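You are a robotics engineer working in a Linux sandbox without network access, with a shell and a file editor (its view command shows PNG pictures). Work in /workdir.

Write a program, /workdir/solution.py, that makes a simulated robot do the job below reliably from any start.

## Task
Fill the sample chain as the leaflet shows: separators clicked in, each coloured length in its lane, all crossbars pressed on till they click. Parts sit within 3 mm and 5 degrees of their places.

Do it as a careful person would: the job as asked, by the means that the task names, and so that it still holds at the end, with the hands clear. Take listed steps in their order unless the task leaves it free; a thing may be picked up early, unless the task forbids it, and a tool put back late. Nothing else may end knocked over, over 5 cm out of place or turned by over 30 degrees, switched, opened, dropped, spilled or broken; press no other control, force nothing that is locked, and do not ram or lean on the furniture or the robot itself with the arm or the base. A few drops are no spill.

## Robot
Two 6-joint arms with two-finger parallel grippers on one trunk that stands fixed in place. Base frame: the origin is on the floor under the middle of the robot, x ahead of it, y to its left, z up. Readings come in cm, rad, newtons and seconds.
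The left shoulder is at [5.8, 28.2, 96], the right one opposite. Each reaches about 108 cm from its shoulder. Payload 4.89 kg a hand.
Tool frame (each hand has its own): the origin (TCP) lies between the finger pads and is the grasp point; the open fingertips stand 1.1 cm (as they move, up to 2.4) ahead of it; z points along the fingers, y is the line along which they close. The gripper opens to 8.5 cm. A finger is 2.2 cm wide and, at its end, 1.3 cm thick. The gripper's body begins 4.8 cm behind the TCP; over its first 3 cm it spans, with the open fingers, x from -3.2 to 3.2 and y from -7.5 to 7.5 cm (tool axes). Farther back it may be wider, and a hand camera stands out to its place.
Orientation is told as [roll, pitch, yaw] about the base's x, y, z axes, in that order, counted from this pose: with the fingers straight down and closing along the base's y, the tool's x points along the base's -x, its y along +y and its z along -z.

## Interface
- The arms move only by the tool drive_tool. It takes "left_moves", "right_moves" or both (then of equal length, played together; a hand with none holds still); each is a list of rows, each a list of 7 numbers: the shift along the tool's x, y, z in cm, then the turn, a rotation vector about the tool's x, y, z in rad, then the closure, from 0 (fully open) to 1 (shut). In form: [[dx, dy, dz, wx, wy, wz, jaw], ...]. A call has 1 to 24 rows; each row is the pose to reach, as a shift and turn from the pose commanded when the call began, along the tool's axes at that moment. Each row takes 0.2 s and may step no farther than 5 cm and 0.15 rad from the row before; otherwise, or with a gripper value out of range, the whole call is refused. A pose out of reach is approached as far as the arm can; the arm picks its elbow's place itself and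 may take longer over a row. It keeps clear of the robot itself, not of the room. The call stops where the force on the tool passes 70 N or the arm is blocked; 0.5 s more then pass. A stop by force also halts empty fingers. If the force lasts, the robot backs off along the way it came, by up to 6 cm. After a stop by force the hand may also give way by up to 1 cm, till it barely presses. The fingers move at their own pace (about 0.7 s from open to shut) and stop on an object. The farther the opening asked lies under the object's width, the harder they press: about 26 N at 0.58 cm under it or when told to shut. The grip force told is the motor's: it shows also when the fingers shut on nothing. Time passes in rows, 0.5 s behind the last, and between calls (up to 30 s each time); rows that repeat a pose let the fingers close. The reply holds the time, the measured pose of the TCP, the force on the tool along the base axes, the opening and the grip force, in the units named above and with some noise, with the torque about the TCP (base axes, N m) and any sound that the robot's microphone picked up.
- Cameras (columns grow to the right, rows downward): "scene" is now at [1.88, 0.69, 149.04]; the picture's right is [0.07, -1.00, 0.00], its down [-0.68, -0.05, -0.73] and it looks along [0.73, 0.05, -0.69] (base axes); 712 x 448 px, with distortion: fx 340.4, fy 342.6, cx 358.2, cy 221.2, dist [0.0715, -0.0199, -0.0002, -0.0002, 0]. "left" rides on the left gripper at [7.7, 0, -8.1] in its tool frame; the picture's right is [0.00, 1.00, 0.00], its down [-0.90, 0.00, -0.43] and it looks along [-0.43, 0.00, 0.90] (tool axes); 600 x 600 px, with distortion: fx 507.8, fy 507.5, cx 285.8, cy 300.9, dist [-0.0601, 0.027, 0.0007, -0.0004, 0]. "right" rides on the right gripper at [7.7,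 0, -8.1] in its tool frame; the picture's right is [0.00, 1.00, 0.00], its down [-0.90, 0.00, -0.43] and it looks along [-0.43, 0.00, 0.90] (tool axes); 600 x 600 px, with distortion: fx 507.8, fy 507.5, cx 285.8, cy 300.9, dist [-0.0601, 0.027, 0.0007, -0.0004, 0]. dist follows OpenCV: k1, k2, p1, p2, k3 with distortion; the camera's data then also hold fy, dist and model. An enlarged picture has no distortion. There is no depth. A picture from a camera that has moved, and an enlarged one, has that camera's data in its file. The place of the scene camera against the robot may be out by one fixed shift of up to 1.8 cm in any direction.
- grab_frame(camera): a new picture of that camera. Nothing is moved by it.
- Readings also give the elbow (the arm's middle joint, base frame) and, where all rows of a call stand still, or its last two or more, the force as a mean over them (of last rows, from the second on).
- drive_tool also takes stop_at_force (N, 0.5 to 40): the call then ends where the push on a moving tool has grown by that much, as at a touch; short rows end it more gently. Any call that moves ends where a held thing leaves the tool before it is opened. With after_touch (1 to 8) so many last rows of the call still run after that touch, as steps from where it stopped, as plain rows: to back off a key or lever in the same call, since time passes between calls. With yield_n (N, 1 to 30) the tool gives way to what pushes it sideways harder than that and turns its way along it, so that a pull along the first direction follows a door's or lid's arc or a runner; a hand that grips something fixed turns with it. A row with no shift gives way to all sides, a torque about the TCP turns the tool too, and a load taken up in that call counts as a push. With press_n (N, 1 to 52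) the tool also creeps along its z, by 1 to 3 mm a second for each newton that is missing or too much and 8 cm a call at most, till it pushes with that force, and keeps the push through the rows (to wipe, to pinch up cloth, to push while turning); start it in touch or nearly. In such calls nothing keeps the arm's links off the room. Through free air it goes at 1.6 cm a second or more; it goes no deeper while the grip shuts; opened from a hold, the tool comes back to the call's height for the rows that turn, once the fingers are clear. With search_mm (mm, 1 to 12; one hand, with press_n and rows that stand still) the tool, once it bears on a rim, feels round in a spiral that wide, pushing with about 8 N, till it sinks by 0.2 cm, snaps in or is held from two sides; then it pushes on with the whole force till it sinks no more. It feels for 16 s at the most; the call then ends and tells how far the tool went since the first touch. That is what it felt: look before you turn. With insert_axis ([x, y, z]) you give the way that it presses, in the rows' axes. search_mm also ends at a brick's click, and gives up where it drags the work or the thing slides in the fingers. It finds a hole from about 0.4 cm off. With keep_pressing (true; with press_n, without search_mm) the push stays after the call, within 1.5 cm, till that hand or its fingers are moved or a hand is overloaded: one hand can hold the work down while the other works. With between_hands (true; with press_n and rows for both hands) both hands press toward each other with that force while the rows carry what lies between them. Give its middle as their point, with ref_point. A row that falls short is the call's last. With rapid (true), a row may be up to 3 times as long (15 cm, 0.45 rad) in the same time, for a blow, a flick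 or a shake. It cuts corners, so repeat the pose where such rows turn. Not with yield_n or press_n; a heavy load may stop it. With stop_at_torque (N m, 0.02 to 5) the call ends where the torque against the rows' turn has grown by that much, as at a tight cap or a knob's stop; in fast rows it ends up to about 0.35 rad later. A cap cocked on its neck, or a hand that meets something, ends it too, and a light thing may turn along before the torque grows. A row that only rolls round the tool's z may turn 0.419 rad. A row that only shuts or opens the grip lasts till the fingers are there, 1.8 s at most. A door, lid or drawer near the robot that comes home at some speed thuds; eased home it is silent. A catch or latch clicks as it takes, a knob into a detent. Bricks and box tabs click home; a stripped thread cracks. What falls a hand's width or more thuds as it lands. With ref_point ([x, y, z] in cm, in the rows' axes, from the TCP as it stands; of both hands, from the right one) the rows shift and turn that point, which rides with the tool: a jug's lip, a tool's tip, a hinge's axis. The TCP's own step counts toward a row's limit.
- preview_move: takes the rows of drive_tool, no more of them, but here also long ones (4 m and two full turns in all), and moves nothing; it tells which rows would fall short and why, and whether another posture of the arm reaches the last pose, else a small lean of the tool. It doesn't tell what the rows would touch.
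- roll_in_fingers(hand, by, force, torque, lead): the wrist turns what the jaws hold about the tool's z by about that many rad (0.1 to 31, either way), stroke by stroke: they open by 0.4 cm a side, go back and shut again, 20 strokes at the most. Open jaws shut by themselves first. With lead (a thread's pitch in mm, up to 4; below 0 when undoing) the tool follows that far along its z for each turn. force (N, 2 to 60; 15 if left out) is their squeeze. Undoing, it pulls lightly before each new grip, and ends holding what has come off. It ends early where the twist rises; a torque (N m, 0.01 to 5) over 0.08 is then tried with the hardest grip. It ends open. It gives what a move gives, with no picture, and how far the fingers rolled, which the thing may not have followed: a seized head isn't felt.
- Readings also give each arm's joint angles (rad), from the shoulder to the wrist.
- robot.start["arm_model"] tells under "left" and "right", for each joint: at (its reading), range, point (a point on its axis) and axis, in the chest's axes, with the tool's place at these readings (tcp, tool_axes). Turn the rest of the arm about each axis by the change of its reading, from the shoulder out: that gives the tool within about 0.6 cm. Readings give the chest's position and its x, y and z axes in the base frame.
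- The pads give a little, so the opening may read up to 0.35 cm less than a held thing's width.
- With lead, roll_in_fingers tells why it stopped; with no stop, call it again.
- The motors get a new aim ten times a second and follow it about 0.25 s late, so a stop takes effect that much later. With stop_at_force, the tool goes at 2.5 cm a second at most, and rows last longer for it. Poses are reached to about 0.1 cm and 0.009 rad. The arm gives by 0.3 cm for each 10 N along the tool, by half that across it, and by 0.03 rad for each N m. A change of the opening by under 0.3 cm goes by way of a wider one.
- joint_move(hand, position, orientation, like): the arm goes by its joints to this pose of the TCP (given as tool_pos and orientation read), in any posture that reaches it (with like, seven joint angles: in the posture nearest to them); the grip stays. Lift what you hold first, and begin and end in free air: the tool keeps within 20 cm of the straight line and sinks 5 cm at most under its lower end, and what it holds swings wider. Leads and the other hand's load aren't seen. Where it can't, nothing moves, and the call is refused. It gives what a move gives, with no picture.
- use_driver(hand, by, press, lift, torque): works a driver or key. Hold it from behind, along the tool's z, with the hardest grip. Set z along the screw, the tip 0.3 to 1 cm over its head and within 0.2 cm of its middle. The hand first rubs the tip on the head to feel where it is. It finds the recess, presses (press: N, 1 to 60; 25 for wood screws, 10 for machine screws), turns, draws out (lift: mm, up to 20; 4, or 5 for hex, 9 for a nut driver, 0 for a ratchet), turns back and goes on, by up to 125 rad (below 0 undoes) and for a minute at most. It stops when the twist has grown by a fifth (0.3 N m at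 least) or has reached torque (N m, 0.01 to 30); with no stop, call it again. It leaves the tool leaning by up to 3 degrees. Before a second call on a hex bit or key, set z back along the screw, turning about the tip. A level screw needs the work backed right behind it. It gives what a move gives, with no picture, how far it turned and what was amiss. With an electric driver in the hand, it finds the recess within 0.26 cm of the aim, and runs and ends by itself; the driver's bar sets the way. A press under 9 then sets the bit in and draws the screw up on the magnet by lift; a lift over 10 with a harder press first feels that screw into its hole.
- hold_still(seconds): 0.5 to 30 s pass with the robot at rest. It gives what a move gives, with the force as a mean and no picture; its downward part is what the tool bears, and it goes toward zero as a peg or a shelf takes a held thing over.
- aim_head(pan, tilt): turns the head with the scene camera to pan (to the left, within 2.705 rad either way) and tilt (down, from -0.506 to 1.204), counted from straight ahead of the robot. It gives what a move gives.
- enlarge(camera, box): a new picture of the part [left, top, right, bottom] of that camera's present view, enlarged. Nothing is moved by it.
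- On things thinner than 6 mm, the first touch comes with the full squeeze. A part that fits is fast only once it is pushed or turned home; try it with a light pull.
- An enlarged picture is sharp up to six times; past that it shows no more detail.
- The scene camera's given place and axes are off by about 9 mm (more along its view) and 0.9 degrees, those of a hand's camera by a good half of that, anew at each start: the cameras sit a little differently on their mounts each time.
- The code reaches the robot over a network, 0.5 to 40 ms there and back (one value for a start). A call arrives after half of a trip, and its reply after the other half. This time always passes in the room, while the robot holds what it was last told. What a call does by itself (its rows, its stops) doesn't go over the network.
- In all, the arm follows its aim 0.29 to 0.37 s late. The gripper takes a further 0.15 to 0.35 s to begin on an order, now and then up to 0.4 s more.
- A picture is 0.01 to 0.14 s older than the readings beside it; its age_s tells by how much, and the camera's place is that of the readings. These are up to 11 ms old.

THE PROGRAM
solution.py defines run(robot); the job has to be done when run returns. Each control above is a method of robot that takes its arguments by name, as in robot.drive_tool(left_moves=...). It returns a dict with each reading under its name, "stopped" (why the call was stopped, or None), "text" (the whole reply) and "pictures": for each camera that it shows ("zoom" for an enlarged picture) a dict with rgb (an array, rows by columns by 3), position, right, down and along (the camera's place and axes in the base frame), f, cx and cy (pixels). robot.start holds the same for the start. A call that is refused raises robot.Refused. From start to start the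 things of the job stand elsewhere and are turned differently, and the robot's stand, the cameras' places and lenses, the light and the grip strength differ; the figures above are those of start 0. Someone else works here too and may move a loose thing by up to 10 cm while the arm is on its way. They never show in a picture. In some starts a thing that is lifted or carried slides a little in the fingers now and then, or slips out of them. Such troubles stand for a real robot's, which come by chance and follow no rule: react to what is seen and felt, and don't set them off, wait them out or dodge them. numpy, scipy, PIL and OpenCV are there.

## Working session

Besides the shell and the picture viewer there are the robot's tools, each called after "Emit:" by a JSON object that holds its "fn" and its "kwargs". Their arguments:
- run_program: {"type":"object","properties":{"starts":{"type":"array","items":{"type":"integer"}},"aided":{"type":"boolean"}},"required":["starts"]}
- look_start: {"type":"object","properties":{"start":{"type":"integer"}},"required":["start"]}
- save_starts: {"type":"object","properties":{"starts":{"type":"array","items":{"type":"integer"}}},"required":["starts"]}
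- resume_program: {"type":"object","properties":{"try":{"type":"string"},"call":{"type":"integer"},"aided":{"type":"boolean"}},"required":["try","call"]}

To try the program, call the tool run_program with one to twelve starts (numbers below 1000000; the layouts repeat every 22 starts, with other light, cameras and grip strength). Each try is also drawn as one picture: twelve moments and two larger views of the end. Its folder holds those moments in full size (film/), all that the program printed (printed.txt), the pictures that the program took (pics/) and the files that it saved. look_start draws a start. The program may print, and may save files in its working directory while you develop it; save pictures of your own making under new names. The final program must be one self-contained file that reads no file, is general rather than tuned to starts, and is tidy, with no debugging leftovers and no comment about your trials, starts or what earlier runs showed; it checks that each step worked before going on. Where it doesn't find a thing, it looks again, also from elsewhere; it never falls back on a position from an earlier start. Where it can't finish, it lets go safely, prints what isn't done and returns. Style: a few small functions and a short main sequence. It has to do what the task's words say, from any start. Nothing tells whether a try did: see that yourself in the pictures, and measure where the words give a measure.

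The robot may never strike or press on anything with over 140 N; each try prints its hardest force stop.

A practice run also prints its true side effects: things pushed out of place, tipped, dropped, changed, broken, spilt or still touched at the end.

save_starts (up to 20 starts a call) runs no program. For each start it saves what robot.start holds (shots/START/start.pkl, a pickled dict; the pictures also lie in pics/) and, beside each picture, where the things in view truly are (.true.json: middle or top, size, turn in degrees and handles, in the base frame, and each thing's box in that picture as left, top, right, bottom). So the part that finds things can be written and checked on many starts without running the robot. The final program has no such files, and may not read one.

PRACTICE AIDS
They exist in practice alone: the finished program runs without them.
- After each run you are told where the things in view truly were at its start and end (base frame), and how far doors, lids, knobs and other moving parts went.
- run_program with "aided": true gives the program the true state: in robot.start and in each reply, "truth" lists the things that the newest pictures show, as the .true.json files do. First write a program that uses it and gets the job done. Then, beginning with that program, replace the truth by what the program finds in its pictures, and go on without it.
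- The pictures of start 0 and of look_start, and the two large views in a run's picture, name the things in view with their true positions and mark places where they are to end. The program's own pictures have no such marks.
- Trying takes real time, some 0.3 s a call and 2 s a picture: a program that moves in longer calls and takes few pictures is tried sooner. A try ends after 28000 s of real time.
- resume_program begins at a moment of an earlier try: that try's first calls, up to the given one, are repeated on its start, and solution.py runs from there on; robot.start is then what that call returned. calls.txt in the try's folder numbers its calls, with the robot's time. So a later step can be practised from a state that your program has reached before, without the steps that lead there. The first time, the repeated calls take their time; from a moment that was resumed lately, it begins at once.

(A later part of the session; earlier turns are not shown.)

```bash
cd /workdir; cat src/h_bench.py src/i_actions.py src/z_main.py
```

```text
# ---------------------------------------------------------------- keeping track of the bench

OVERLOOKS = lattice([6], span(-44, 44, 22), [0])


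class Bench:
    """What lies where, and the cameras that tell it."""

    def __init__(self, robot):
        readings, ahead = dict(robot.start), slide([78.0, 0.0, BENCH_HEIGHT])
        self.robot, self.head, self.head_told = robot, Eye(robot, "scene", ahead), None
        self.tried, self.at_first, self.surveyed = [], [], []
        self.arms = [Arm(robot, name, ahead, readings, self.tried) for name in ("left", "right")]
        self.loose, self.seated, self.views, self.busy = [], [], [], self.arms[0]

    def others(self, thing=None):
        return [other for other in FIXED + self.loose + self.seated if other is not thing]

    def empty_seats(self):
        return [(kind, seat) for kind, seat in SEATS if not any(thing.at is seat for thing in self.seated)]

    def accept(self, part, seat):
        self.loose.remove(part)
        self.seated.append(Thing(part.kind, seat))

    def use(self, arm):
        """Park every arm but this one."""
        for other in self.arms:
            if other is not arm:
                other.park()
        self.busy = arm or self.busy
        return arm

    def nearest(self, place):
        return min(self.arms, key=lambda arm: np.linalg.norm(arm.base - place))

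    def overview(self, xs, ys):
        self.use(None)
        return self.head.picture(self.head_told, lattice(xs, ys, [0, 5]))

    def find_chain(self):
        self.use(None)
        self.robot.aim_head(pan=0.0, tilt=0.76)
        self.head_told = self.head.picture().told
        view = self.overview([-20, 25], [-45, 45])
        self.head.balance(view)
        self.head.chain = self.head.chain @ chain_offset(view, 27.0, span(-0.5, 0.5, 0.1))[1]
        for arm in self.arms:
            arm.eye.chain = self.head.chain
            calibrate(self.use(arm))
        calibrate_head(self.overview([-9, 9], [-20, 20]), self.arms[0].eye.chain)

    def inspect(self, thing, arm=None):
        """Look at the thing from three sides and correct its pose; False if it isn't there."""
        arm, length = self.use(arm or self.nearest(thing.place)), thing.kind.size[0]
        relief, across = Relief(self.others()), spin(Z, np.arctan2(thing.at[1, 1], thing.at[0, 1]) + 0.4)[:3, 0]
        self.views = [arm.look_at(apply(thing.at, X * side * length / 4), unit(0.75 * side * across - Z),
                                  24 + length / 3, relief, length + 9) for side in (0, 1, -1)]
        support, at = measure(thing, self.views, self.others(thing))
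        if support > 0.45:
            thing.at, thing.measured = at, np.linalg.norm(at[:3, 3] - thing.place) < 3.0
        return support > 0.45

    def doubt(self, thing):
        """Note that the thing is handled, so that it and whatever it touches may shift."""
        for other in self.loose:
            other.measured &= cdist(other.points[::3], thing.points[::3]).min() > 1.0

    def forget(self, place):
        """Give up what is known of the things near this place that can move."""
        def near(thing):
            return cdist(thing.points[:, :2], [place[:2]]).min() < 4.0

        self.loose = [thing for thing in self.loose if not near(thing)]
        self.seated = [thing for thing in self.seated if not (near(thing) and thing.kind.round)]
        if self.missing(STAND):
            self.loose = [thing for thing in self.loose if thing.kind is not SEPARATOR]

    def missing(self, kind):
        return max(1, sum(kind is wanted for wanted, _ in SEATS)) - sum(thing.kind is kind for thing in self.others())

    def add(self, thing):
        if not any(other.kind is thing.kind and np.linalg.norm(other.place - thing.place) < 1.2 for other in self.others()):
            self.loose.append(thing)

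    def find(self, kind, places):
        """Take a close look at the likeliest places till all things of this kind are known."""
        for score, at in itertools.islice(places, self.missing(kind) + 2):
            thing = Thing(kind, at)
            if score > 0.15 and self.missing(kind) > 0 and self.inspect(thing):
                self.add(thing)
                if kind is STAND:
                    self.check_sockets(thing)

    def check_sockets(self, stand):
        for at in stand.at @ pose(SOCKETS):
            if fit(Thing(SEPARATOR, at), self.views, level(at) / 20, 0.2, self.others()) > 0.45:
                self.add(Thing(SEPARATOR, at, measured=True))

    def from_above(self, place):
        return self.use(self.nearest(place)).look_at(place * [1, 1, 0], -Z, 43, Relief(self.others()), 60)

    def survey(self):
        """Note how the bench looks from above, to tell later where a separator has fallen."""
        self.at_first = [Thing(thing.kind, thing.at) for thing in self.loose]
        for place in OVERLOOKS:
            view = self.from_above(place)
            self.surveyed.append((place, self.busy, self.busy.pose, detail(view, place)[1]))

    def find_fallen(self, near):
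        """Look again from where the survey was made, nearest first, till all separators are known."""
        for place, arm, tool, before in sorted(self.surveyed, key=lambda item: np.linalg.norm(item[0] - near)):
            if self.missing(SEPARATOR) > 0:
                self.use(arm).opening = FULL_OPENING
                arm.go(tool)
                arm.settle(tool)
                both = self.at_first + self.loose + self.seated
                moved = [thing for thing in both if sum(thing.lies_like(other) for other in both) < 2]
                self.find(SEPARATOR, changes(arm.look(), place, before, moved))

    def take_stock(self, near=None):
        """Find the things that aren't known: near that place, then from the head, then from above all over."""
        looks = [lambda: [self.overview([-14, 36], ys) for ys in ((-66, -16), (-27, 27), (16, 66))],
                 lambda: [self.from_above(place) for place in OVERLOOKS]]
        if near is not None:
            looks.insert(0, lambda: [self.from_above(near)])
        for look in map(functools.cache, looks):
            for kind in (*LANES, STAND, RACK, TRAY, BAR):
                if self.missing(kind) > 0:
                    self.find(kind, locate(kind, look(), 2.0 if kind.round else kind.rest, self.others()))
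        self.find_fallen(near)


# ---------------------------------------------------------------- handling parts

def pick(bench, thing, plan):
    """Take the part as planned, after a last look from right above it."""
    arm, before = bench.use(plan.arm), thing.at
    arm.opening = plan.opening
    arm.go(backed(plan.tool, 5.0))
    support = fit(thing, [arm.look()], level(before) / 8, 0.4, bench.others(thing))
    if support < 0.3 or np.linalg.norm(thing.place - before[:3, 3]) > 0.6:
        thing.at = before
        if not arm.reluctance(plan.tool[None]):
            bench.tried.append(plan.tool[:3, 3])
            raise Failed(f"the {thing.kind.name} has been moved")
    tool = thing.at @ inverse(before) @ plan.tool
    arm.reach_to(backed(tool, 2.0))
    arm.settle(backed(tool, 2.0))
    arm.reach_to(tool, 0.25)
    if Relief(bench.others(thing)).gap(apply(tool, hand(plan.opening).points), 0) < 0.2:
        arm.move(lifted(tool, -0.35), pace=0.1, stop_at_force=1.5)
    arm.grip(thing.kind, tool @ plan.held)
    bench.loose.remove(thing)
    bench.doubt(thing)
    arm.rise()
    return arm


def release(bench, arm):
    """Open the fingers and draw back; returns the part."""
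    part, width, arm.load = Thing(arm.load.kind, arm.pose @ arm.load.at), arm.load.width, None
    bench.loose.append(part)
    arm.set_fingers(round(width + 0.6, 1))
    arm.rise()
    return part


def put_down(bench, arm, goal):
    """Lower the part till it touches."""
    tool = goal @ inverse(arm.load.at)
    arm.go(tool)
    if not arm.move(lifted(tool, 0.7), pace=0.5, stop_at_force=2):
        arm.move(lifted(tool, -0.4), pace=0.1, stop_at_force=1.5)
    release(bench, arm)


def put_anywhere(bench, arm):
    """Set the held part down on a free spot, the way up that it is."""
    relief, part = Relief(bench.others()), Thing(arm.load.kind, arm.pose @ arm.load.at)
    _, goal = placing(arm, arm.load, free_spots(part, relief)[:60], relief)
    if goal is None:
        raise Failed(f"there is no room to put the {part.kind.name} down")
    put_down(bench, arm, goal)


def gauge(arm, goal):
    """Measure how the part sits in the fingers, holding it beside its goal against the pale bench."""
    tool = goal @ inverse(arm.load.at)
    arm.go(slide(X, 4.5 * np.sign(tool[0, 0])) @ tool)
    part = Thing(arm.load.kind, arm.pose @ arm.load.at)
    if fit(part, [arm.look()], IN_HAND, 0.6) > 0.4:
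        arm.take(part.kind, part.at)


def press_home(arm, goal, force):
    """Feel the part into its seat and push; True if it clicks, or is fast under a light pull."""
    tool = goal @ inverse(arm.load.at)
    down = (-tool[2, :3]).tolist()
    arm.go(tool)
    arm.move(lifted(tool, 1.0), pace=0.5, stop_at_force=4)
    arm.settle(lifted(tool, 1.0))
    arm.drive([arm.pose] * 4, press_n=force, search_mm=4, insert_axis=down)
    if not arm.clicked and arm.pose[2, 3] < tool[2, 3] + 0.3:
        arm.drive([arm.pose] * 12, press_n=1.4 * force, insert_axis=down)
    if arm.clicked or arm.pose[2, 3] > tool[2, 3] + 0.15:
        return arm.clicked
    arm.move(lifted(arm.pose, 0.2), pace=0.1)
    return bool(arm.move(lifted(arm.pose, 0.6), pace=0.1, stop_at_force=5))


def click_in(bench, arm, seat):
    """Seat the held part, or else put it down for a fresh grip."""
    kind = arm.load.kind
    _, goal = placing(arm, arm.load, seat @ EITHER_WAY, Relief(bench.others()), -0.2)
    for _ in range(0 if goal is None else 3):
        if kind is BAR:
            gauge(arm, goal)
        if press_home(arm, goal, 20 if kind is BAR else 14):
            bench.accept(release(bench, arm), seat)
            return
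        arm.rise()
    put_anywhere(bench, arm)


def lay(bench, arm, goal):
    """Let a length go as low over its lane as the fingers can come."""
    tool = goal @ inverse(arm.load.at)
    arm.go(tool)
    if not arm.move(tool, pace=0.5, stop_at_force=3):
        arm.settle(tool)
    length = release(bench, arm)
    length.at = LANES[length.kind].copy()


def hand_over(bench, giver, offer):
    """Hold an upside-down crossbar on end, for the other hand to take by its top; returns that arm."""
    taker = next(arm for arm in bench.arms if arm is not giver)
    giver.go(offer @ inverse(giver.load.at))
    giver.settle(offer @ inverse(giver.load.at))
    tool = min(offer @ pinch(BAR.size[1], [0.45], 0.9) @ EITHER_WAY, key=taker.strain)
    taker.opening = 3.6
    taker.go(tool @ slide(Z, -16))
    taker.move(tool @ slide(Z, -4))
    taker.reach_to(tool)
    taker.settle(tool)
    taker.grip(BAR, offer)
    giver.load = None
    giver.set_fingers(3.6)
    giver.move(giver.pose @ slide(Z, -8))
    return bench.use(taker)


def drag(bench, thing, plan):
    """Draw a part along under the shut fingertips, pressing lightly."""
    arm = bench.use(plan.arm)
    bench.doubt(thing)
    bench.tried.append(plan.tool[:3, 3])
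    arm.opening = 0.0
    arm.go(plan.tool)
    touched = arm.move(lifted(plan.tool, 0.9), pace=0.4, stop_at_force=2)
    if touched or arm.move(lifted(plan.tool, -0.5), pace=0.1, stop_at_force=2):
        start, end = lifted(np.array([plan.tool, plan.goal]), arm.pose[2, 3] - plan.tool[2, 3] - 0.1)
        arm.move(start, start)
        arm.move(end, end, pace=0.15, stop_at_force=12)
        thing.at = slide(arm.pose[:3, 3] - start[:3, 3], 0.8) @ thing.at
    arm.rise()


# ---------------------------------------------------------------- choosing the next step

Step = namedtuple("Step", "cost arm do", defaults=[None] * 2)
NO_STEP = Step(np.inf)


def in_chain(thing):
    return (abs(thing.points[:, :2]) < [6.0, 17.5]).all(1).any()


def in_lane(length):
    off = length.place - LANES[length.kind][:3, 3]
    return (abs(off) < [0.9, 8.0, 0.45]).all() and abs(length.at[1, 0]) > 0.99


def trim(bench, length, seat, relief):
    """Accept a length that lies true in its lane, or roll it nearer."""
    if seat is None or not length.kind.round or not in_lane(length):
        return NO_STEP
    off, skew = (length.place - seat[:3, 3]) * [1, 1, 0], length.at[0, 0] / length.at[1, 0]
    if np.linalg.norm(off) < 0.16 and abs(skew) < 0.05:
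        return Step(0, None, lambda: bench.accept(length, seat))
    y = 8.4 * np.sign(skew * off[0])
    point = length.place + [skew * (y - off[1]), y - off[1], length.kind.size[2] / 2]
    shift = np.clip(-off - X * skew * y * (abs(skew) >= 0.05), -0.8, 0.8)
    plan = cheapest(plan_drag(arm, point - shift / 2, shift * [2, 1, 0], relief) for arm in bench.arms)
    return Step(plan.cost, plan.arm, lambda: drag(bench, length, plan))


def offer_to(arm):
    """Where this arm holds a crossbar on end, its top toward the other arm."""
    return pose([-2, 0, 14], np.column_stack([Z, -arm.side * X, -arm.side * Y]))


def onward(bench, thing, seat, relief):
    """The step that takes the part toward its seat."""
    kind = thing.kind
    if seat is None or on_edge(thing):
        return NO_STEP
    if kind.round:
        goals = np.vstack([lifted(goal, span(0.1, 4.3, 0.3)) for goal in seat @ EITHER_WAY])
        plan = plan_grip(bench.arms, thing, goals, relief, span(-0.3, 0.3, 0.06))
        return Step(plan.cost, plan.arm, lambda: lay(bench, pick(bench, thing, plan), plan.goal))
    if upright(thing):
        plan = plan_grip(bench.arms, thing, seat @ EITHER_WAY, relief, span(-0.3, 0.3, 0.1), span(-0.6, 0.6, 0.2))
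        return Step(plan.cost, plan.arm, lambda: click_in(bench, pick(bench, thing, plan), seat))
    if kind is SEPARATOR:
        plan = plan_grip(bench.arms, thing, free_spots(Thing(kind, np.eye(4)), relief)[:16], relief, span(-0.6, 0.6, 0.3))
        return Step(plan.cost + 2, plan.arm, lambda: put_down(bench, pick(bench, thing, plan), plan.goal))
    plan = cheapest(plan_grip([arm], Thing(BAR, at), offer_to(arm)[None], relief, [-0.6, -0.7], [-0.45, -0.6])
                    for arm in bench.arms for at in thing.at @ EITHER_WAY)
    return Step(plan.cost + 2, plan.arm, lambda: click_in(bench, hand_over(bench, pick(bench, thing, plan), plan.goal), seat))


def aside(bench, thing, seat, relief):
    """The step that takes the part to a free spot, from which it can go on to its seat if it has one."""
    if on_edge(thing):
        return NO_STEP
    spots = free_spots(thing, relief)
    if seat is not None:
        spots = (spot for spot in spots[:40] if onward(bench, Thing(thing.kind, spot), seat, relief).cost < np.inf)
    plan = plan_grip(bench.arms, thing, np.array(list(itertools.islice(spots, 6))), relief, least_bite=0.0)
    return Step(plan.cost + 10, plan.arm, lambda: put_down(bench, pick(bench, thing, plan), plan.goal))


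def helpful_shifts(bench, thing, relief):
    """The ways in which the part can slide, first those after which the fingers can take it."""
    ways, lengths = spin(Z, np.arange(12) * np.pi / 6)[:, None, :3, 0], span(0.4, 3.6, 0.4)
    slope = np.linalg.norm((thing.at @ upper_face(thing)[0])[:2, 2])
    shifts, points = ways * lengths[:, None], apply(thing.at, footing(thing.kind))
    free = relief.gap(points + shifts[:, :, None], 0) > min(0, relief.gap(points, 0)) - 0.2 - slope * lengths
    shifts = shifts[:, ::2][np.cumprod(free, axis=1)[:, ::2] > 0]

    def cost(shift):
        moved = Thing(thing.kind, rested(Thing(thing.kind, slide(shift) @ thing.at), relief))
        plan = plan_grip([bench.nearest(moved.place)], moved, lifted(moved.at, [8]), relief,
                         span(-0.8, 0.8, 0.4), span(-0.6, 0.6, 0.3), least_bite=0.0)
        far = np.linalg.norm(moved.place - bench.nearest(moved.place).base)
        return min(plan.cost, TOO_DEAR) - 0.1 * np.linalg.norm(shift) + 0.2 * max(far, 90)

    return sorted(shifts, key=cost)


def nudge(bench, thing, _seat, relief):
    """The step that tips a crossbar off its edge, or draws a part to where the fingers have more room."""
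    point = (thing.at @ upper_face(thing)[0])[:3, 3]
    if on_edge(thing):
        shifts = [-2.2 * unit(thing.at[:3, 2] * [1, 1, 0])]
    else:
        shifts = helpful_shifts(bench, thing, relief)
    plans = (cheapest(plan_drag(arm, point, shift, relief) for arm in bench.arms) for shift in shifts)
    plan = next((plan for plan in plans if plan.arm), NO_PLAN)
    return Step(plan.cost + 20, plan.arm, lambda: drag(bench, thing, plan))


def advance(bench):
    """Take one step toward filling the next seat, or any lane; loose parts in the chain come first."""
    empty = bench.empty_seats()
    seats = {kind: seat for kind, seat in empty if kind.round} if empty[0][0].round else dict(empty[:1])
    parts = [thing for thing in bench.loose if thing.kind.depths]
    parts = [thing for thing in parts if in_chain(thing)] or [thing for thing in parts if thing.kind in seats]
    for way in (trim, onward, aside, nudge):
        steps = ((way(bench, thing, seats.get(thing.kind), Relief(bench.others(thing))), thing) for thing in parts)
        step, thing = min(steps, key=lambda pair: pair[0].cost, default=(NO_STEP, None))
        if step.cost == np.inf:
            continue
        if thing.measured:
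            step.do()
        elif not bench.inspect(thing, step.arm):
            print(f"The {thing.kind.name} is not where it was.")
            bench.forget(thing.place)
            bench.take_stock(thing.place)
        return
    raise Failed(f"no {' or '.join(kind.name for kind in seats)} could be found or reached")


# ---------------------------------------------------------------- the job

def let_go(bench):
    """Leave both hands empty and above everything."""
    for arm in sorted(bench.arms, key=lambda arm: arm.load is not None):
        with contextlib.suppress(Failed):
            if arm.load:
                put_anywhere(bench, bench.use(arm))
        with contextlib.suppress(Failed):
            arm.load = None
            arm.set_fingers(round(min(float(arm.reading("grip_width")) + 0.6, FULL_OPENING), 1))
            arm.rise()


def recover(bench):
    """After a mishap: free the hands and look anew at everything near it."""
    place = bench.busy.pose[:3, 3]
    bench.tried.append(place)
    let_go(bench)
    bench.forget(place)
    with contextlib.suppress(Failed):
        bench.take_stock(place)


def fill(bench):
    """Work step by step till every seat is filled or the work gets no further."""
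    idle = most = 0
    while bench.empty_seats():
        try:
            advance(bench)
            idle += 1
        except Failed as mishap:
            print(f"Trying again: {mishap}.")
            recover(bench)
            idle += 4
        if len(bench.seated) > most:
            idle, most = 0, len(bench.seated)
        if idle > 45:
            raise Failed("the work gets no further")


def run(robot):
    bench = Bench(robot)
    try:
        bench.find_chain()
        bench.take_stock()
        bench.survey()
        fill(bench)
    except Failed as trouble:
        print(f"Stopped: {trouble}.")
    let_go(bench)
    with contextlib.suppress(Failed):
        bench.use(None)
    left = [kind.name for kind, _ in bench.empty_seats()]
    print(f"Not in place: {', '.join(left)}." if left else "The chain is filled.")
```

```bash
cd /workdir; ls runs | tr '\n' ' '; echo; grep -h -i -E "probe" runs/017_start*/log.txt runs/017_start*/printed.txt 2>/dev/null | cut -c1-200 | head -80; sed -n 1,40p dev/e13.py | cut -c1-260; cat dev/dbg.py | cut -c1-220
```

```text
002_start1 003_start0 004_start2 005_start16 006_start16 006_start2 006_start6 007_start16 008_start16 009_start16 010_start16 011_start0 011_start12 011_start13 011_start14 011_start15 011_start18 011_start19 011_start2 011_start3 011_start4 011_start7 011_start8 012_start16 013_start16 014_start16 015_start16 016_start0 016_start1 016_start2 017_start10 017_start13 017_start14 017_start16 017_start18 017_start19 017_start3 017_start4 017_start5 017_start6 017_start8 017_start9 018_start1 018_start14 018_start16 018_start18 018_start19 018_start3 018_start4 018_start6 018_start7 018_start8 018_start9 019_start23 019_start25 019_start26 019_start29 019_start30 019_start34 019_start35 019_start36 019_start37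 019_start38 
PROBE a w 2.0 tilt -0.00 stop 0 modelgap 0.09 floorgap 0.09 edge x 0.04 y-w/2 4.15 tip-z 3.88
PROBE a w 3.4 tilt -0.00 stop 1 modelgap 0.59 floorgap 0.59 edge x -0.08 y-w/2 3.19 tip-z 3.41
PROBE a w 3.4 tilt -0.25 stop 0 modelgap -0.18 floorgap 0.10 edge x 0.00 y-w/2 1.59 tip-z 4.10
PROBE a w 3.4 tilt -0.12 stop 1 modelgap 0.69 floorgap 0.83 edge x -0.00 y-w/2 2.35 tip-z 3.31
PROBE a w 3.4 tilt -0.25 stop 1 modelgap 1.20 floorgap 1.20 edge x -0.01 y-w/2 3.33 tip-z 3.40
PROBE a w 2.0 tilt -0.00 stop 1 modelgap 0.29 floorgap 0.29 edge x -0.06 y-w/2 3.69 tip-z 3.72
PROBE b w 2.0 tilt -0.41 stop 0 modelgap 0.13 floorgap 0.13 edge x 1.84 y-w/2 -0.90 tip-z 3.88
PROBE b w 2.0 tilt -0.31 stop 0 modelgap 0.09 floorgap 0.09 edge x 2.57 y-w/2 -0.94 tip-z 3.93
PROBE a w 3.4 tilt -0.00 stop 1 modelgap 0.71 floorgap 0.71 edge x -0.00 y-w/2 3.40 tip-z 3.29
PROBE a w 3.4 tilt -0.25 stop 1 modelgap 1.15 floorgap 2.21 edge x 0.04 y-w/2 1.53 tip-z 1.90
PROBE a w 2.0 tilt -0.12 stop 1 modelgap 1.17 floorgap 1.30 edge x 0.00 y-w/2 3.05 tip-z 2.92
PROBE a w 3.4 tilt -0.25 stop 1 modelgap 1.34 floorgap 1.34 edge x -0.01 y-w/2 3.33 tip-z 3.27
PROBE a w 3.4 tilt -0.00 stop 1 modelgap 0.67 floorgap 0.67 edge x 0.02 y-w/2 2.20 tip-z 3.33
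PROBE a w 2.0 tilt -0.12 stop 1 modelgap 1.23 floorgap 1.23 edge x 0.03 y-w/2 3.42 tip-z 3.04
PROBE b w 3.4 tilt -0.43 stop 1 modelgap 0.12 floorgap 0.12 edge x 1.33 y-w/2 -1.69 tip-z 3.70
PROBE b w 3.4 tilt -0.25 stop 0 modelgap 0.10 floorgap 0.10 edge x -2.88 y-w/2 -1.59 tip-z 3.85
PROBE b w 2.0 tilt -0.53 stop 1 modelgap 0.40 floorgap 0.45 edge x -1.67 y-w/2 -1.00 tip-z 3.72
PROBE a w 3.4 tilt -0.00 stop 1 modelgap 0.78 floorgap 0.78 edge x -0.02 y-w/2 2.55 tip-z 3.21
PROBE a w 2.0 tilt -0.12 stop 1 modelgap 1.20 floorgap 1.34 edge x -0.11 y-w/2 2.55 tip-z 2.82
PROBE a w 2.0 tilt -0.00 stop 1 modelgap 0.93 floorgap 0.93 edge x -0.03 y-w/2 3.50 tip-z 3.07
PROBE a w 2.0 tilt -0.00 stop 1 modelgap 0.97 floorgap 0.97 edge x -0.05 y-w/2 2.08 tip-z 3.03
PROBE a w 3.4 tilt -0.12 stop 1 modelgap 0.96 floorgap 0.96 edge x -0.02 y-w/2 3.57 tip-z 3.32
PROBE a w 3.4 tilt -0.00 stop 1 modelgap 0.77 floorgap 0.77 edge x 0.11 y-w/2 3.33 tip-z 3.21
PROBE b w 3.4 tilt -0.55 stop 1 modelgap 0.47 floorgap 0.59 edge x -1.20 y-w/2 -1.62 tip-z 3.36
PROBE b w 3.4 tilt -0.37 stop 0 modelgap 0.14 floorgap 0.14 edge x 1.21 y-w/2 -1.68 tip-z 3.54
PROBE b w 3.4 tilt -0.56 stop 1 modelgap 0.36 floorgap 0.82 edge x -1.18 y-w/2 -1.69 tip-z 3.10

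# ---- experiment: hand probes, forced separator drops, then the whole job
RNG=np.random.default_rng()
def probes(bench):
    if any(in_chain(t) for t in bench.loose if t.kind.depths): return
    arm=bench.use(bench.arms[RNG.integers(2)]); floor=Relief([Thing(Kind('f','dark',CHAIN.shape[2:]),np.eye(4)),FIXED[1]]); full=Relief(bench.others())
    for k in range(9):
        w=float(RNG.choice([2.0,3.4])); arm.opening=w
        if k<6:
            base=min(spin(Z,[np.pi/2,-np.pi/2])@FINGERS_DOWN,key=lambda t:arm.strain(slide([0,8.4,5])@t)); tilt=-float(RNG.choice([0,0.12,0.25])); x=-5+w/2+1.3+RNG.uniform(0.3,3.0)
        else:
            base=spin(Z,float(RNG.choice([0,np.pi])))@FINGERS_DOWN; tilt=-RNG.uniform(0.2,0.6); x=-5+1.1+RNG.uniform(1.2,3.5)
        tool=slide([x,8.4,5])@spin(Y,tilt)@base@slide(Z,-fingertip(w))
        if not np.isfinite(arm.strain(tool)): continue
        pts=hand(w).points; low=lifted(tool,0.1-floor.gap(apply(tool,pts),0.1)); top=lifted(tool,1.3-full.gap(apply(tool,pts),0.1))
        arm.go(top); arm.move(top,pace=1.0,stop_at_force=4); s=arm.move(low,pace=0.15,stop_at_force=2); P=arm.pose
        e=apply(inverse(P),np.array([[-5,8.4,5.0]]))[0]
        print('PROBE %s w %.1f tilt %.2f stop %d modelgap %.2f floorgap %.2f edge x %.2f y-w/2 %.2f tip-z %.2f'%('ab'[k>=6],w,tilt,bool(s),full.gap(apply(P,pts),0),floor.gap(apply(P,pts),0),e[0],abs(e[1])-w/2,fingertip(w)-e[2]))
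        arm.rise()
_click=click_in; DROPPED=set()
def click_in(bench,arm,seat):
    if arm.load.kind is SEPARATOR and id(seat) not in DROPPED and len(DROPPED)<5:
        DROPPED.add(id(seat))
        _,goal=placing(arm,arm.load.at,SEPARATOR,seat@EITHER_WAY,Relief(bench.others()),-0.2)
        u=float(np.clip(RNG.uniform(-0.15,1.0),0,1))
        if u>0: arm.go(arm.between(arm.pose,arm.raised(goal@inverse(arm.load.at)),u))
        print(' #%d forced drop u %.2f at'%(_S['n'],u),(arm.pose@arm.load.at)[:3,3]); arm.load=None; arm.set_fingers(3.4); _S['maxfail']=_S.get('maxfail',6)+1
        raise Failed('forced drop')
    return _click(bench,arm,seat)
def seeded(bench,near):
    arm=bench.nearest(near); top=bench.from_above([near*[1,1,0]],30); eye=top[0].eye
    known=[t for t in bench.others() if t.kind is SEPARATOR]
    def lost():
        T=[(apply(inverse(eye.chain),t['centre'])*[1,1,0]+Z*(t['centre'][2]-74),t) for t in _S['robot'].truth if t['name']=='separator']
        return [(c,t) for c,t in T if all(np.linalg.norm(apply(k.at,-1.6*Z)-c)>0.7 for k in known)]
    _S['rec'].append(dict(what='search',n=_S['n'],near=near,views=[_vrec(v) for v in top],others=_trec(bench.others()),truth=_S['robot'].truth))
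    L=lost()
    if not L: bench.overview([-14,36],(-40,40)); L=lost()
    for c,t in L[:bench.missing(SEPARATOR)]:
        print(' #%d LOST at'%_S['n'],c,t['yaw'],t['tilt'],'from',near)


# ======================================================= dev only
import pickle, builtins, time as _time, traceback, resource, os
cv2.setNumThreads(1)
np.set_printoptions(precision=2, suppress=True, linewidth=200)
_log=open('log.txt','w'); _T0=_time.time(); _S={'n':0,'rec':[],'robot':None,'bench':None}
def print(*a): builtins.print(*a,file=_log,flush=True)
def ps(at):
    return '(%.2f %.2f %.2f | yaw %.0f xz %.2f yz %.2f zz %.2f)'%(*at[:3,3],np.degrees(np.arctan2(at[1,0],at[0,0])),at[2,0],at[2,1],at[2,2])
class _Robot:
    def __init__(s,r): s.r=r; s.start=r.start; s.Refused=r.Refused; s.truth=None
    def __getattr__(s,k):
        def call(**kw):
            _S['n']+=1; out=getattr(s.r,k)(**kw); s.last=out
            if out.get('truth'): s.truth=out['truth']
            return out
        return call
def _truth(thing,eye):
    T=_S['robot'].truth
    if not T: return ''
    key={'rack':'cable rest','tray':'crossbar stand','stand':'separator stand'}.get(thing.kind.name,thing.kind.name.split()[0])
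    c=[t for t in T if (t['name']==key or (thing.kind.round and key in t['name']))]
    if not c: return ' T:none'
    mid=apply(thing.at,np.array([thing.kind.shape[:,0].min(0),thing.kind.shape[:,1].max(0)]).mean(0))
    P=[apply(inverse(eye.chain),t['centre'])*[1,1,0]+Z*(t['centre'][2]-74) for t in c]
    k=int(np.argmin([np.linalg.norm(p-mid) for p in P]))
    return ' T:err %s yaw %s tilt %s'%(mid-P[k],c[k]['yaw'],c[k]['tilt'])
def _vrec(v): return dict(n=v.n,name=v.eye.name,chain=v.eye.chain,mount=v.eye.mount,tint=v.tint,own=[(o.at,o.kind.shape[1,0,1]*2) for o in v.own])
def _trec(ts): return [(t.kind.name,t.at.copy()) for t in ts]
def _wrap(owner,name,after=None,before=None):
    g=globals(); f=getattr(owner,name) if owner else g[name]
    def w(*a,**k):
        pre=before(*a,**k) if before else None
        t=_time.process_time(); r=f(*a,**k)
        if after: after(r,pre,_time.process_time()-t,*a,**k)
        return r
    setattr(owner,name,w) if owner else g.__setitem__(name,w)
def _pic(v,pre,dt,eye,*a,**k): v.n=_S['n']; v.tint=eye.tint.copy()
_wrap(Eye,'picture',_pic)
def _drv(r,pre,dt,arm,poses,**o):
    st=arm.readings
    if r or st['heard'] or 'press_n' in o or _S.get('trace'):
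        print('   #%d t%.0f %s'%(_S['n'],st['time'],arm.name[0]),{k:v for k,v in o.items() if k!='insert_axis'},'at',arm.pose[:3,3],'load',(arm.pose@arm.load.at)[:3,3] if arm.load else None,'F',arm.reading('wrist_force')
_wrap(Arm,'drive',_drv)
def _grip(arm,kind,at,_f=Arm.grip):
    try: _f(arm,kind,at)
    finally: print('   #%d grip w %.2f tool %s held %s'%(_S['n'],arm.reading('grip_width'),arm.pose[:3,3],(inverse(arm.pose)@at)[:3,3]))
Arm.grip=_grip
def _meas(r,pre,dt,thing,views,others):
    print(' #%d measure %s %s sup %.2f %s moved %.2f %.1fs'%(_S['n'],views[0].eye.name[0],thing.kind.name,r[0],ps(r[1]),np.linalg.norm(r[1][:3,3]-thing.place),dt)+_truth(Thing(thing.kind,r[1]),views[0].eye))
    _S['rec'].append(dict(what='measure',n=_S['n'],thing=_trec([thing])[0],views=[_vrec(v) for v in views],others=_trec(others),result=r,truth=_S['robot'].truth))
_wrap(None,'measure',_meas)
import sys as _sys
def _fit(r,pre,dt,thing,views,freedom,reach=1.0,others=()):
    who=_sys._getframe(2).f_code.co_name
    if who in('pick','gauge','check_sockets'):
        print('  #%d %s fit %s sup %.2f step %s'%(_S['n'],who,thing.kind.name,r,step_of(inverse(pre)@thing.at))+_truth(thing,views[0].eye))
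        _S['rec'].append(dict(what=who,n=_S['n'],thing=(thing.kind.name,pre),views=[_vrec(v) for v in views],others=_trec(others),result=(r,thing.at.copy()),truth=_S['robot'].truth))
_wrap(None,'fit',_fit,lambda thing,*a,**k:thing.at.copy())
def _pick(bench,thing,plan):
    print(' #%d PICK %s %s cost %.2f open %.1f toolz %s held %s -> %s'%(_S['n'],plan.arm.name,thing.kind.name,plan.cost,plan.opening,plan.tool[:3,2],plan.held[:3,3],ps(plan.goal)),'from',ps(thing.at),'tooly',plan.tool[:3
_wrap(None,'pick',None,_pick)
_wrap(None,'drag',None,lambda bench,thing,plan:print(' #%d DRAG %s %s at %s by %s'%(_S['n'],plan.arm.name,thing.kind.name,ps(plan.tool),plan.goal[:3,3]-plan.tool[:3,3])))
for _n in('hand_over','put_down','put_anywhere','let_go'): _wrap(None,_n,None,lambda *a,_n=_n:print(' #%d %s'%(_S['n'],_n)))
def _state(bench):
    return dict(n=_S['n'],cal={e.name:(e.chain,e.mount,e.tint) for e in [bench.head]+[a.eye for a in bench.arms]},told=bench.head_told,loose=_trec(bench.loose),seated=_trec(bench.seated),opening=[a.opening for a in bench
def _adv(bench):
    kind,seat=bench.empty_seats()[0]
    print('#%d t%.0f real %.0f cpu %.0f rss %.0f ADVANCE %s %s seated %d'%(_S['n'],bench.arms[0].readings['time'],_time.time()-_T0,_time.process_time(),resource.getrusage(0).ru_maxrss/1e3,kind.name,seat[:3,3],len(bench.s
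    _S['fails']=sum(l.startswith('Trying') for l in open('log.txt'))
    if _S['fails']>_S.get('maxfail',6): raise RuntimeError('too many failures (dev)')
    if resource.getrusage(0).ru_maxrss>420e3: raise RuntimeError('memory (dev)')
    if _time.time()-_T0>_S.get('maxreal',5400): raise RuntimeError('real time (dev)')
    _S['rec'].append(dict(what='state',**_state(bench))); _save()
_wrap(None,'advance',None,_adv)
_wrap(None,'calibrate',lambda r,p,dt,arm:print('#%d calibrated'%_S['n'],arm.name,ps(arm.eye.chain),step_of(arm.eye.mount),arm.eye.tint,'%.1fs'%dt))
def _find(bench,kind,places,_f=Bench.find):
    print('#%d find %s x%d'%(_S['n'],kind.name,bench.missing(kind)))
    def gen():
        for s,at in places:
            print('  candidate %.2f %s'%(s,ps(at))); yield s,at
    _f(bench,kind,gen())
Bench.find=_find
def _loc(kind,views,height,known=(),area=None):
    if area is None: _S['rec'].append(dict(what='find',n=_S['n'],kind=kind.name,views=[_vrec(v) for v in views],others=_trec(known)))
_wrap(None,'locate',None,_loc)
_wrap(None,'changes',None,lambda view,place,before,moved:_S['rec'].append(dict(what='changes',n=_S['n'],place=place,views=[_vrec(view)],others=_trec(moved),known=_trec(_S['bench'].others()),truth=_S['robot'].truth)))
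_wrap(None,'detail',None,lambda view,place:_S['rec'].append(dict(what='detail',n=_S['n'],place=place,views=[_vrec(view)])))
_wrap(Bench,'__init__',lambda r,p,dt,b,robot:_S.update(bench=b))
def _save(): pickle.dump(_S['rec'],open('rec.pkl','wb'))
KINDS={k.name:k for k in(*LANES,STAND,TRAY,RACK,BAR,SEPARATOR,CHAIN,PLATE,BACKDROP)}
_run=run
def run(robot):
    r=_S['robot']=_Robot(robot)
    try: globals().get('experiment',_run)(r)
    except Exception: print(traceback.format_exc()); builtins.print(traceback.format_exc()[-600:])
    finally:
        _save(); b=_S['bench']; print('END #%d real %.0f cpu %.0f rss %.0f'%(_S['n'],_time.time()-_T0,_time.process_time(),resource.getrusage(0).ru_maxrss/1e3))
        if b: pickle.dump(_state(b),open('end.pkl','wb'))
        builtins.print('seated',len(b.seated) if b else None,'calls',_S['n'],'retries',[l.strip()[14:] for l in open('log.txt') if l.startswith('Trying') and 'forced' not in l][:6])
```

```bash
cd /workdir; cat dev/rec.py | cut -c1-220; cat dev/mk.py; cat tmp/ed.py; df -h . | tail -1; free -m
```

```text
# offline access to the records of a dev run
import pickle,glob,json,time,sys,os
exec(compile(''.join(open(f).read() for f in sorted(glob.glob('/workdir/src/*.py')) if 'z_main' not in f),'src','exec'))
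np.set_printoptions(precision=2, suppress=True, linewidth=190)
KINDS={k.name:k for k in globals().values() if isinstance(k,Kind)}|{k.name:k for k in LANES}
class E_(Eye):
    def __init__(s,n,c,m,t): s.name,s.chain,s.mount,s.tint=n,c,m,t
def ps(at): return '(%.2f %.2f %.2f | yaw %.0f xz %.2f yz %.2f zz %.2f)'%(*at[:3,3],np.degrees(np.arctan2(at[1,0],at[0,0])),at[2,0],at[2,1],at[2,2])
class Run:
    def __init__(s,name):
        s.name=name; s.dir=f'/workdir/runs/{name}'; s.rec=pickle.load(open(s.dir+'/rec.pkl','rb'))
        calls=[int(l.split()[0]) for l in open(s.dir+'/calls.txt') if 'enlarge' in l]
        files=sorted(glob.glob(s.dir+'/pics/*_zoom.png'),key=lambda f:int(os.path.basename(f).split('_')[0]))
        s.file=dict(zip(calls,files)); s.ok=len(calls)==len(files)
    def of(s,what,name=None): return [r for r in s.rec if r['what']==what and (name is None or name in (r['thing'][0] if 'thing' in r else r.get('kind','')))]
    def view(s,v):
        f=s.file[v['n']]; d=json.load(open(f[:-3]+'json')); d['rgb']=cv2.imread(f)[:,:,::-1].copy()
        w=View(d,E_(v['name'],v['chain'],v['mount'],v['tint']),[Thing(hand(round(o,1)),at) for at,o in v['own']]); w.rgb=d['rgb']; w.n=v['n']; return w
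    def views(s,r): return [s.view(v) for v in r['views']]
def things(l): return [Thing(KINDS[n],at) for n,at in l]
def runs(n): return [Run(os.path.basename(d)) for d in sorted(glob.glob('/workdir/runs/%03d_start*'%n),key=lambda d:int(d.split('start')[1])) if os.path.exists(d+'/rec.pkl')]
def tplace(t,eye): return apply(inverse(eye.chain),t['centre'])*[1,1,0]+Z*(t['centre'][2]-74)
def middle(thing): return apply(thing.at,np.array([thing.kind.shape[:,0].min(0),thing.kind.shape[:,1].max(0)]).mean(0))
def terr(thing,truth,eye):
    key={'rack':'cable rest','tray':'crossbar stand','stand':'separator stand'}.get(thing.kind.name,thing.kind.name.split()[0])
    c=[t for t in truth or [] if (t['name']==key or (thing.kind.round and key in t['name']))]
    if not c: return np.full(3,99.),None
    t=min(c,key=lambda t:np.linalg.norm(tplace(t,eye)-middle(thing))); return middle(thing)-tplace(t,eye),t
def sheet(ims,cols,size=None,out='/workdir/tmp/v.png'):
    ims=[np.uint8(np.clip(i*255,0,255)) if i.dtype!=np.uint8 else i for i in ims]
    if size: ims=[cv2.resize(i,None,fx=size/i.shape[1],fy=size/i.shape[1],interpolation=cv2.INTER_AREA if size<i.shape[1] else cv2.INTER_CUBIC) for i in ims]
    h=max(i.shape[0] for i in ims); w=max(i.shape[1] for i in ims); W=np.zeros((h*((len(ims)+cols-1)//cols),w*cols,3),np.uint8)
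    for k,i in enumerate(ims): W[k//cols*h:k//cols*h+i.shape[0],k%cols*w:k%cols*w+i.shape[1]]=i if i.ndim==3 else i[...,None]
    cv2.imwrite(out,W[:,:,::-1])
def lab(im,t,s=.5):
    im=im.copy(); cv2.putText(im,t,(3,int(26*s)),0,s,(255,0,0),1 if s<.6 else 2); return im
def draw(v,ts,im=None,col=(255,0,255)):
    im=v.rgb.copy() if im is None else im
    for t in ts:
        p,_,_=outline(t.kind,apply(inverse(t.at),v.pose[:3,3]))
        for u in v.project(apply(t.at,p)):
            if abs(u).max()<5000: cv2.circle(im,tuple(int(round(c*8)) for c in u),6,col,-1,cv2.LINE_AA,3)
    return im
def crop(v,p,cm,size=200,im=None):
    im=v.rgb if im is None else im; u=v.project(np.array([p]))[0]; h=cm*float(v.scale(p))/2; k=size/(2*h)
    return cv2.warpAffine(im,np.array([[k,0,-(u[0]-h)*k],[0,k,-(u[1]-h)*k]]),(size,size),flags=cv2.INTER_CUBIC)
import sys,glob,re
# mk.py clean | mk.py [exp.py [run ncall]]
src=''.join(open(f).read() for f in sorted(glob.glob('/workdir/src/*.py')))
if sys.argv[1:2]!=['clean']:
    src+=open('/workdir/dev/dbg.py').read()
    if len(sys.argv)>2:
        import pickle,json,numpy as np
        run,n=sys.argv[2],int(sys.argv[3])
        st=[r for r in pickle.load(open(f'/workdir/runs/{run}/rec.pkl','rb')) if r['what']=='state' and r['n']==n][-1]
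        lens={c:json.load(open(f'/workdir/runs/{run}/pics/000_{c}.json')) for c in('left','right','scene')}
        import base64
        src+=f'''
import base64
ST=pickle.loads(base64.b64decode({base64.b64encode(pickle.dumps(st))!r}))
LENS={lens!r}
def resumed(robot):
    robot.start=dict(robot.start); robot.start.update(robot.hold_still(seconds=0.5))
    robot.start['pictures']={{c:dict(l,rgb=np.zeros((448,712,3) if c=='scene' else (600,600,3),np.uint8)) for c,l in LENS.items()}}
    b=Bench(robot); _S['n']+=ST['n']
    for e in [b.head]+[a.eye for a in b.arms]: e.chain,e.mount,e.tint=ST['cal'][e.name]
    for a,o in zip(b.arms,ST['opening']): a.opening=o
    b.head_told=ST['told']; b.loose,b.seated=([Thing(KINDS[n],at) for n,at in ST[k]] for k in('loose','seated'))
    for t in b.seated: t.at=min((s for k,s in SEATS if k is t.kind),key=lambda s:abs(s-t.at).sum())
    return b
'''
    if len(sys.argv)>1: src+=open(sys.argv[1]).read()
open('/workdir/solution.py','w').write(src); compile(src,'solution.py','exec'); print(len(src.splitlines()),'lines')
def sub(path, old, new, count=1):
    path='/workdir/'+path
    s=open(path).read()
    assert old in s, (path, old)
    open(path,'w').write(s.replace(old,new,count))
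def between(path, a, b, new):
    path='/workdir/'+path
    s=open(path).read(); i=s.index(a); j=s.index(b,i) if b else len(s)
    open(path,'w').write(s[:i]+new+s[j:])
/dev/vda        252G  3.1G   79G   4% /
               total        used        free      shared  buff/cache   available
Mem:            3987         282        3769          13         118        3704
Swap:              0           0           0
```

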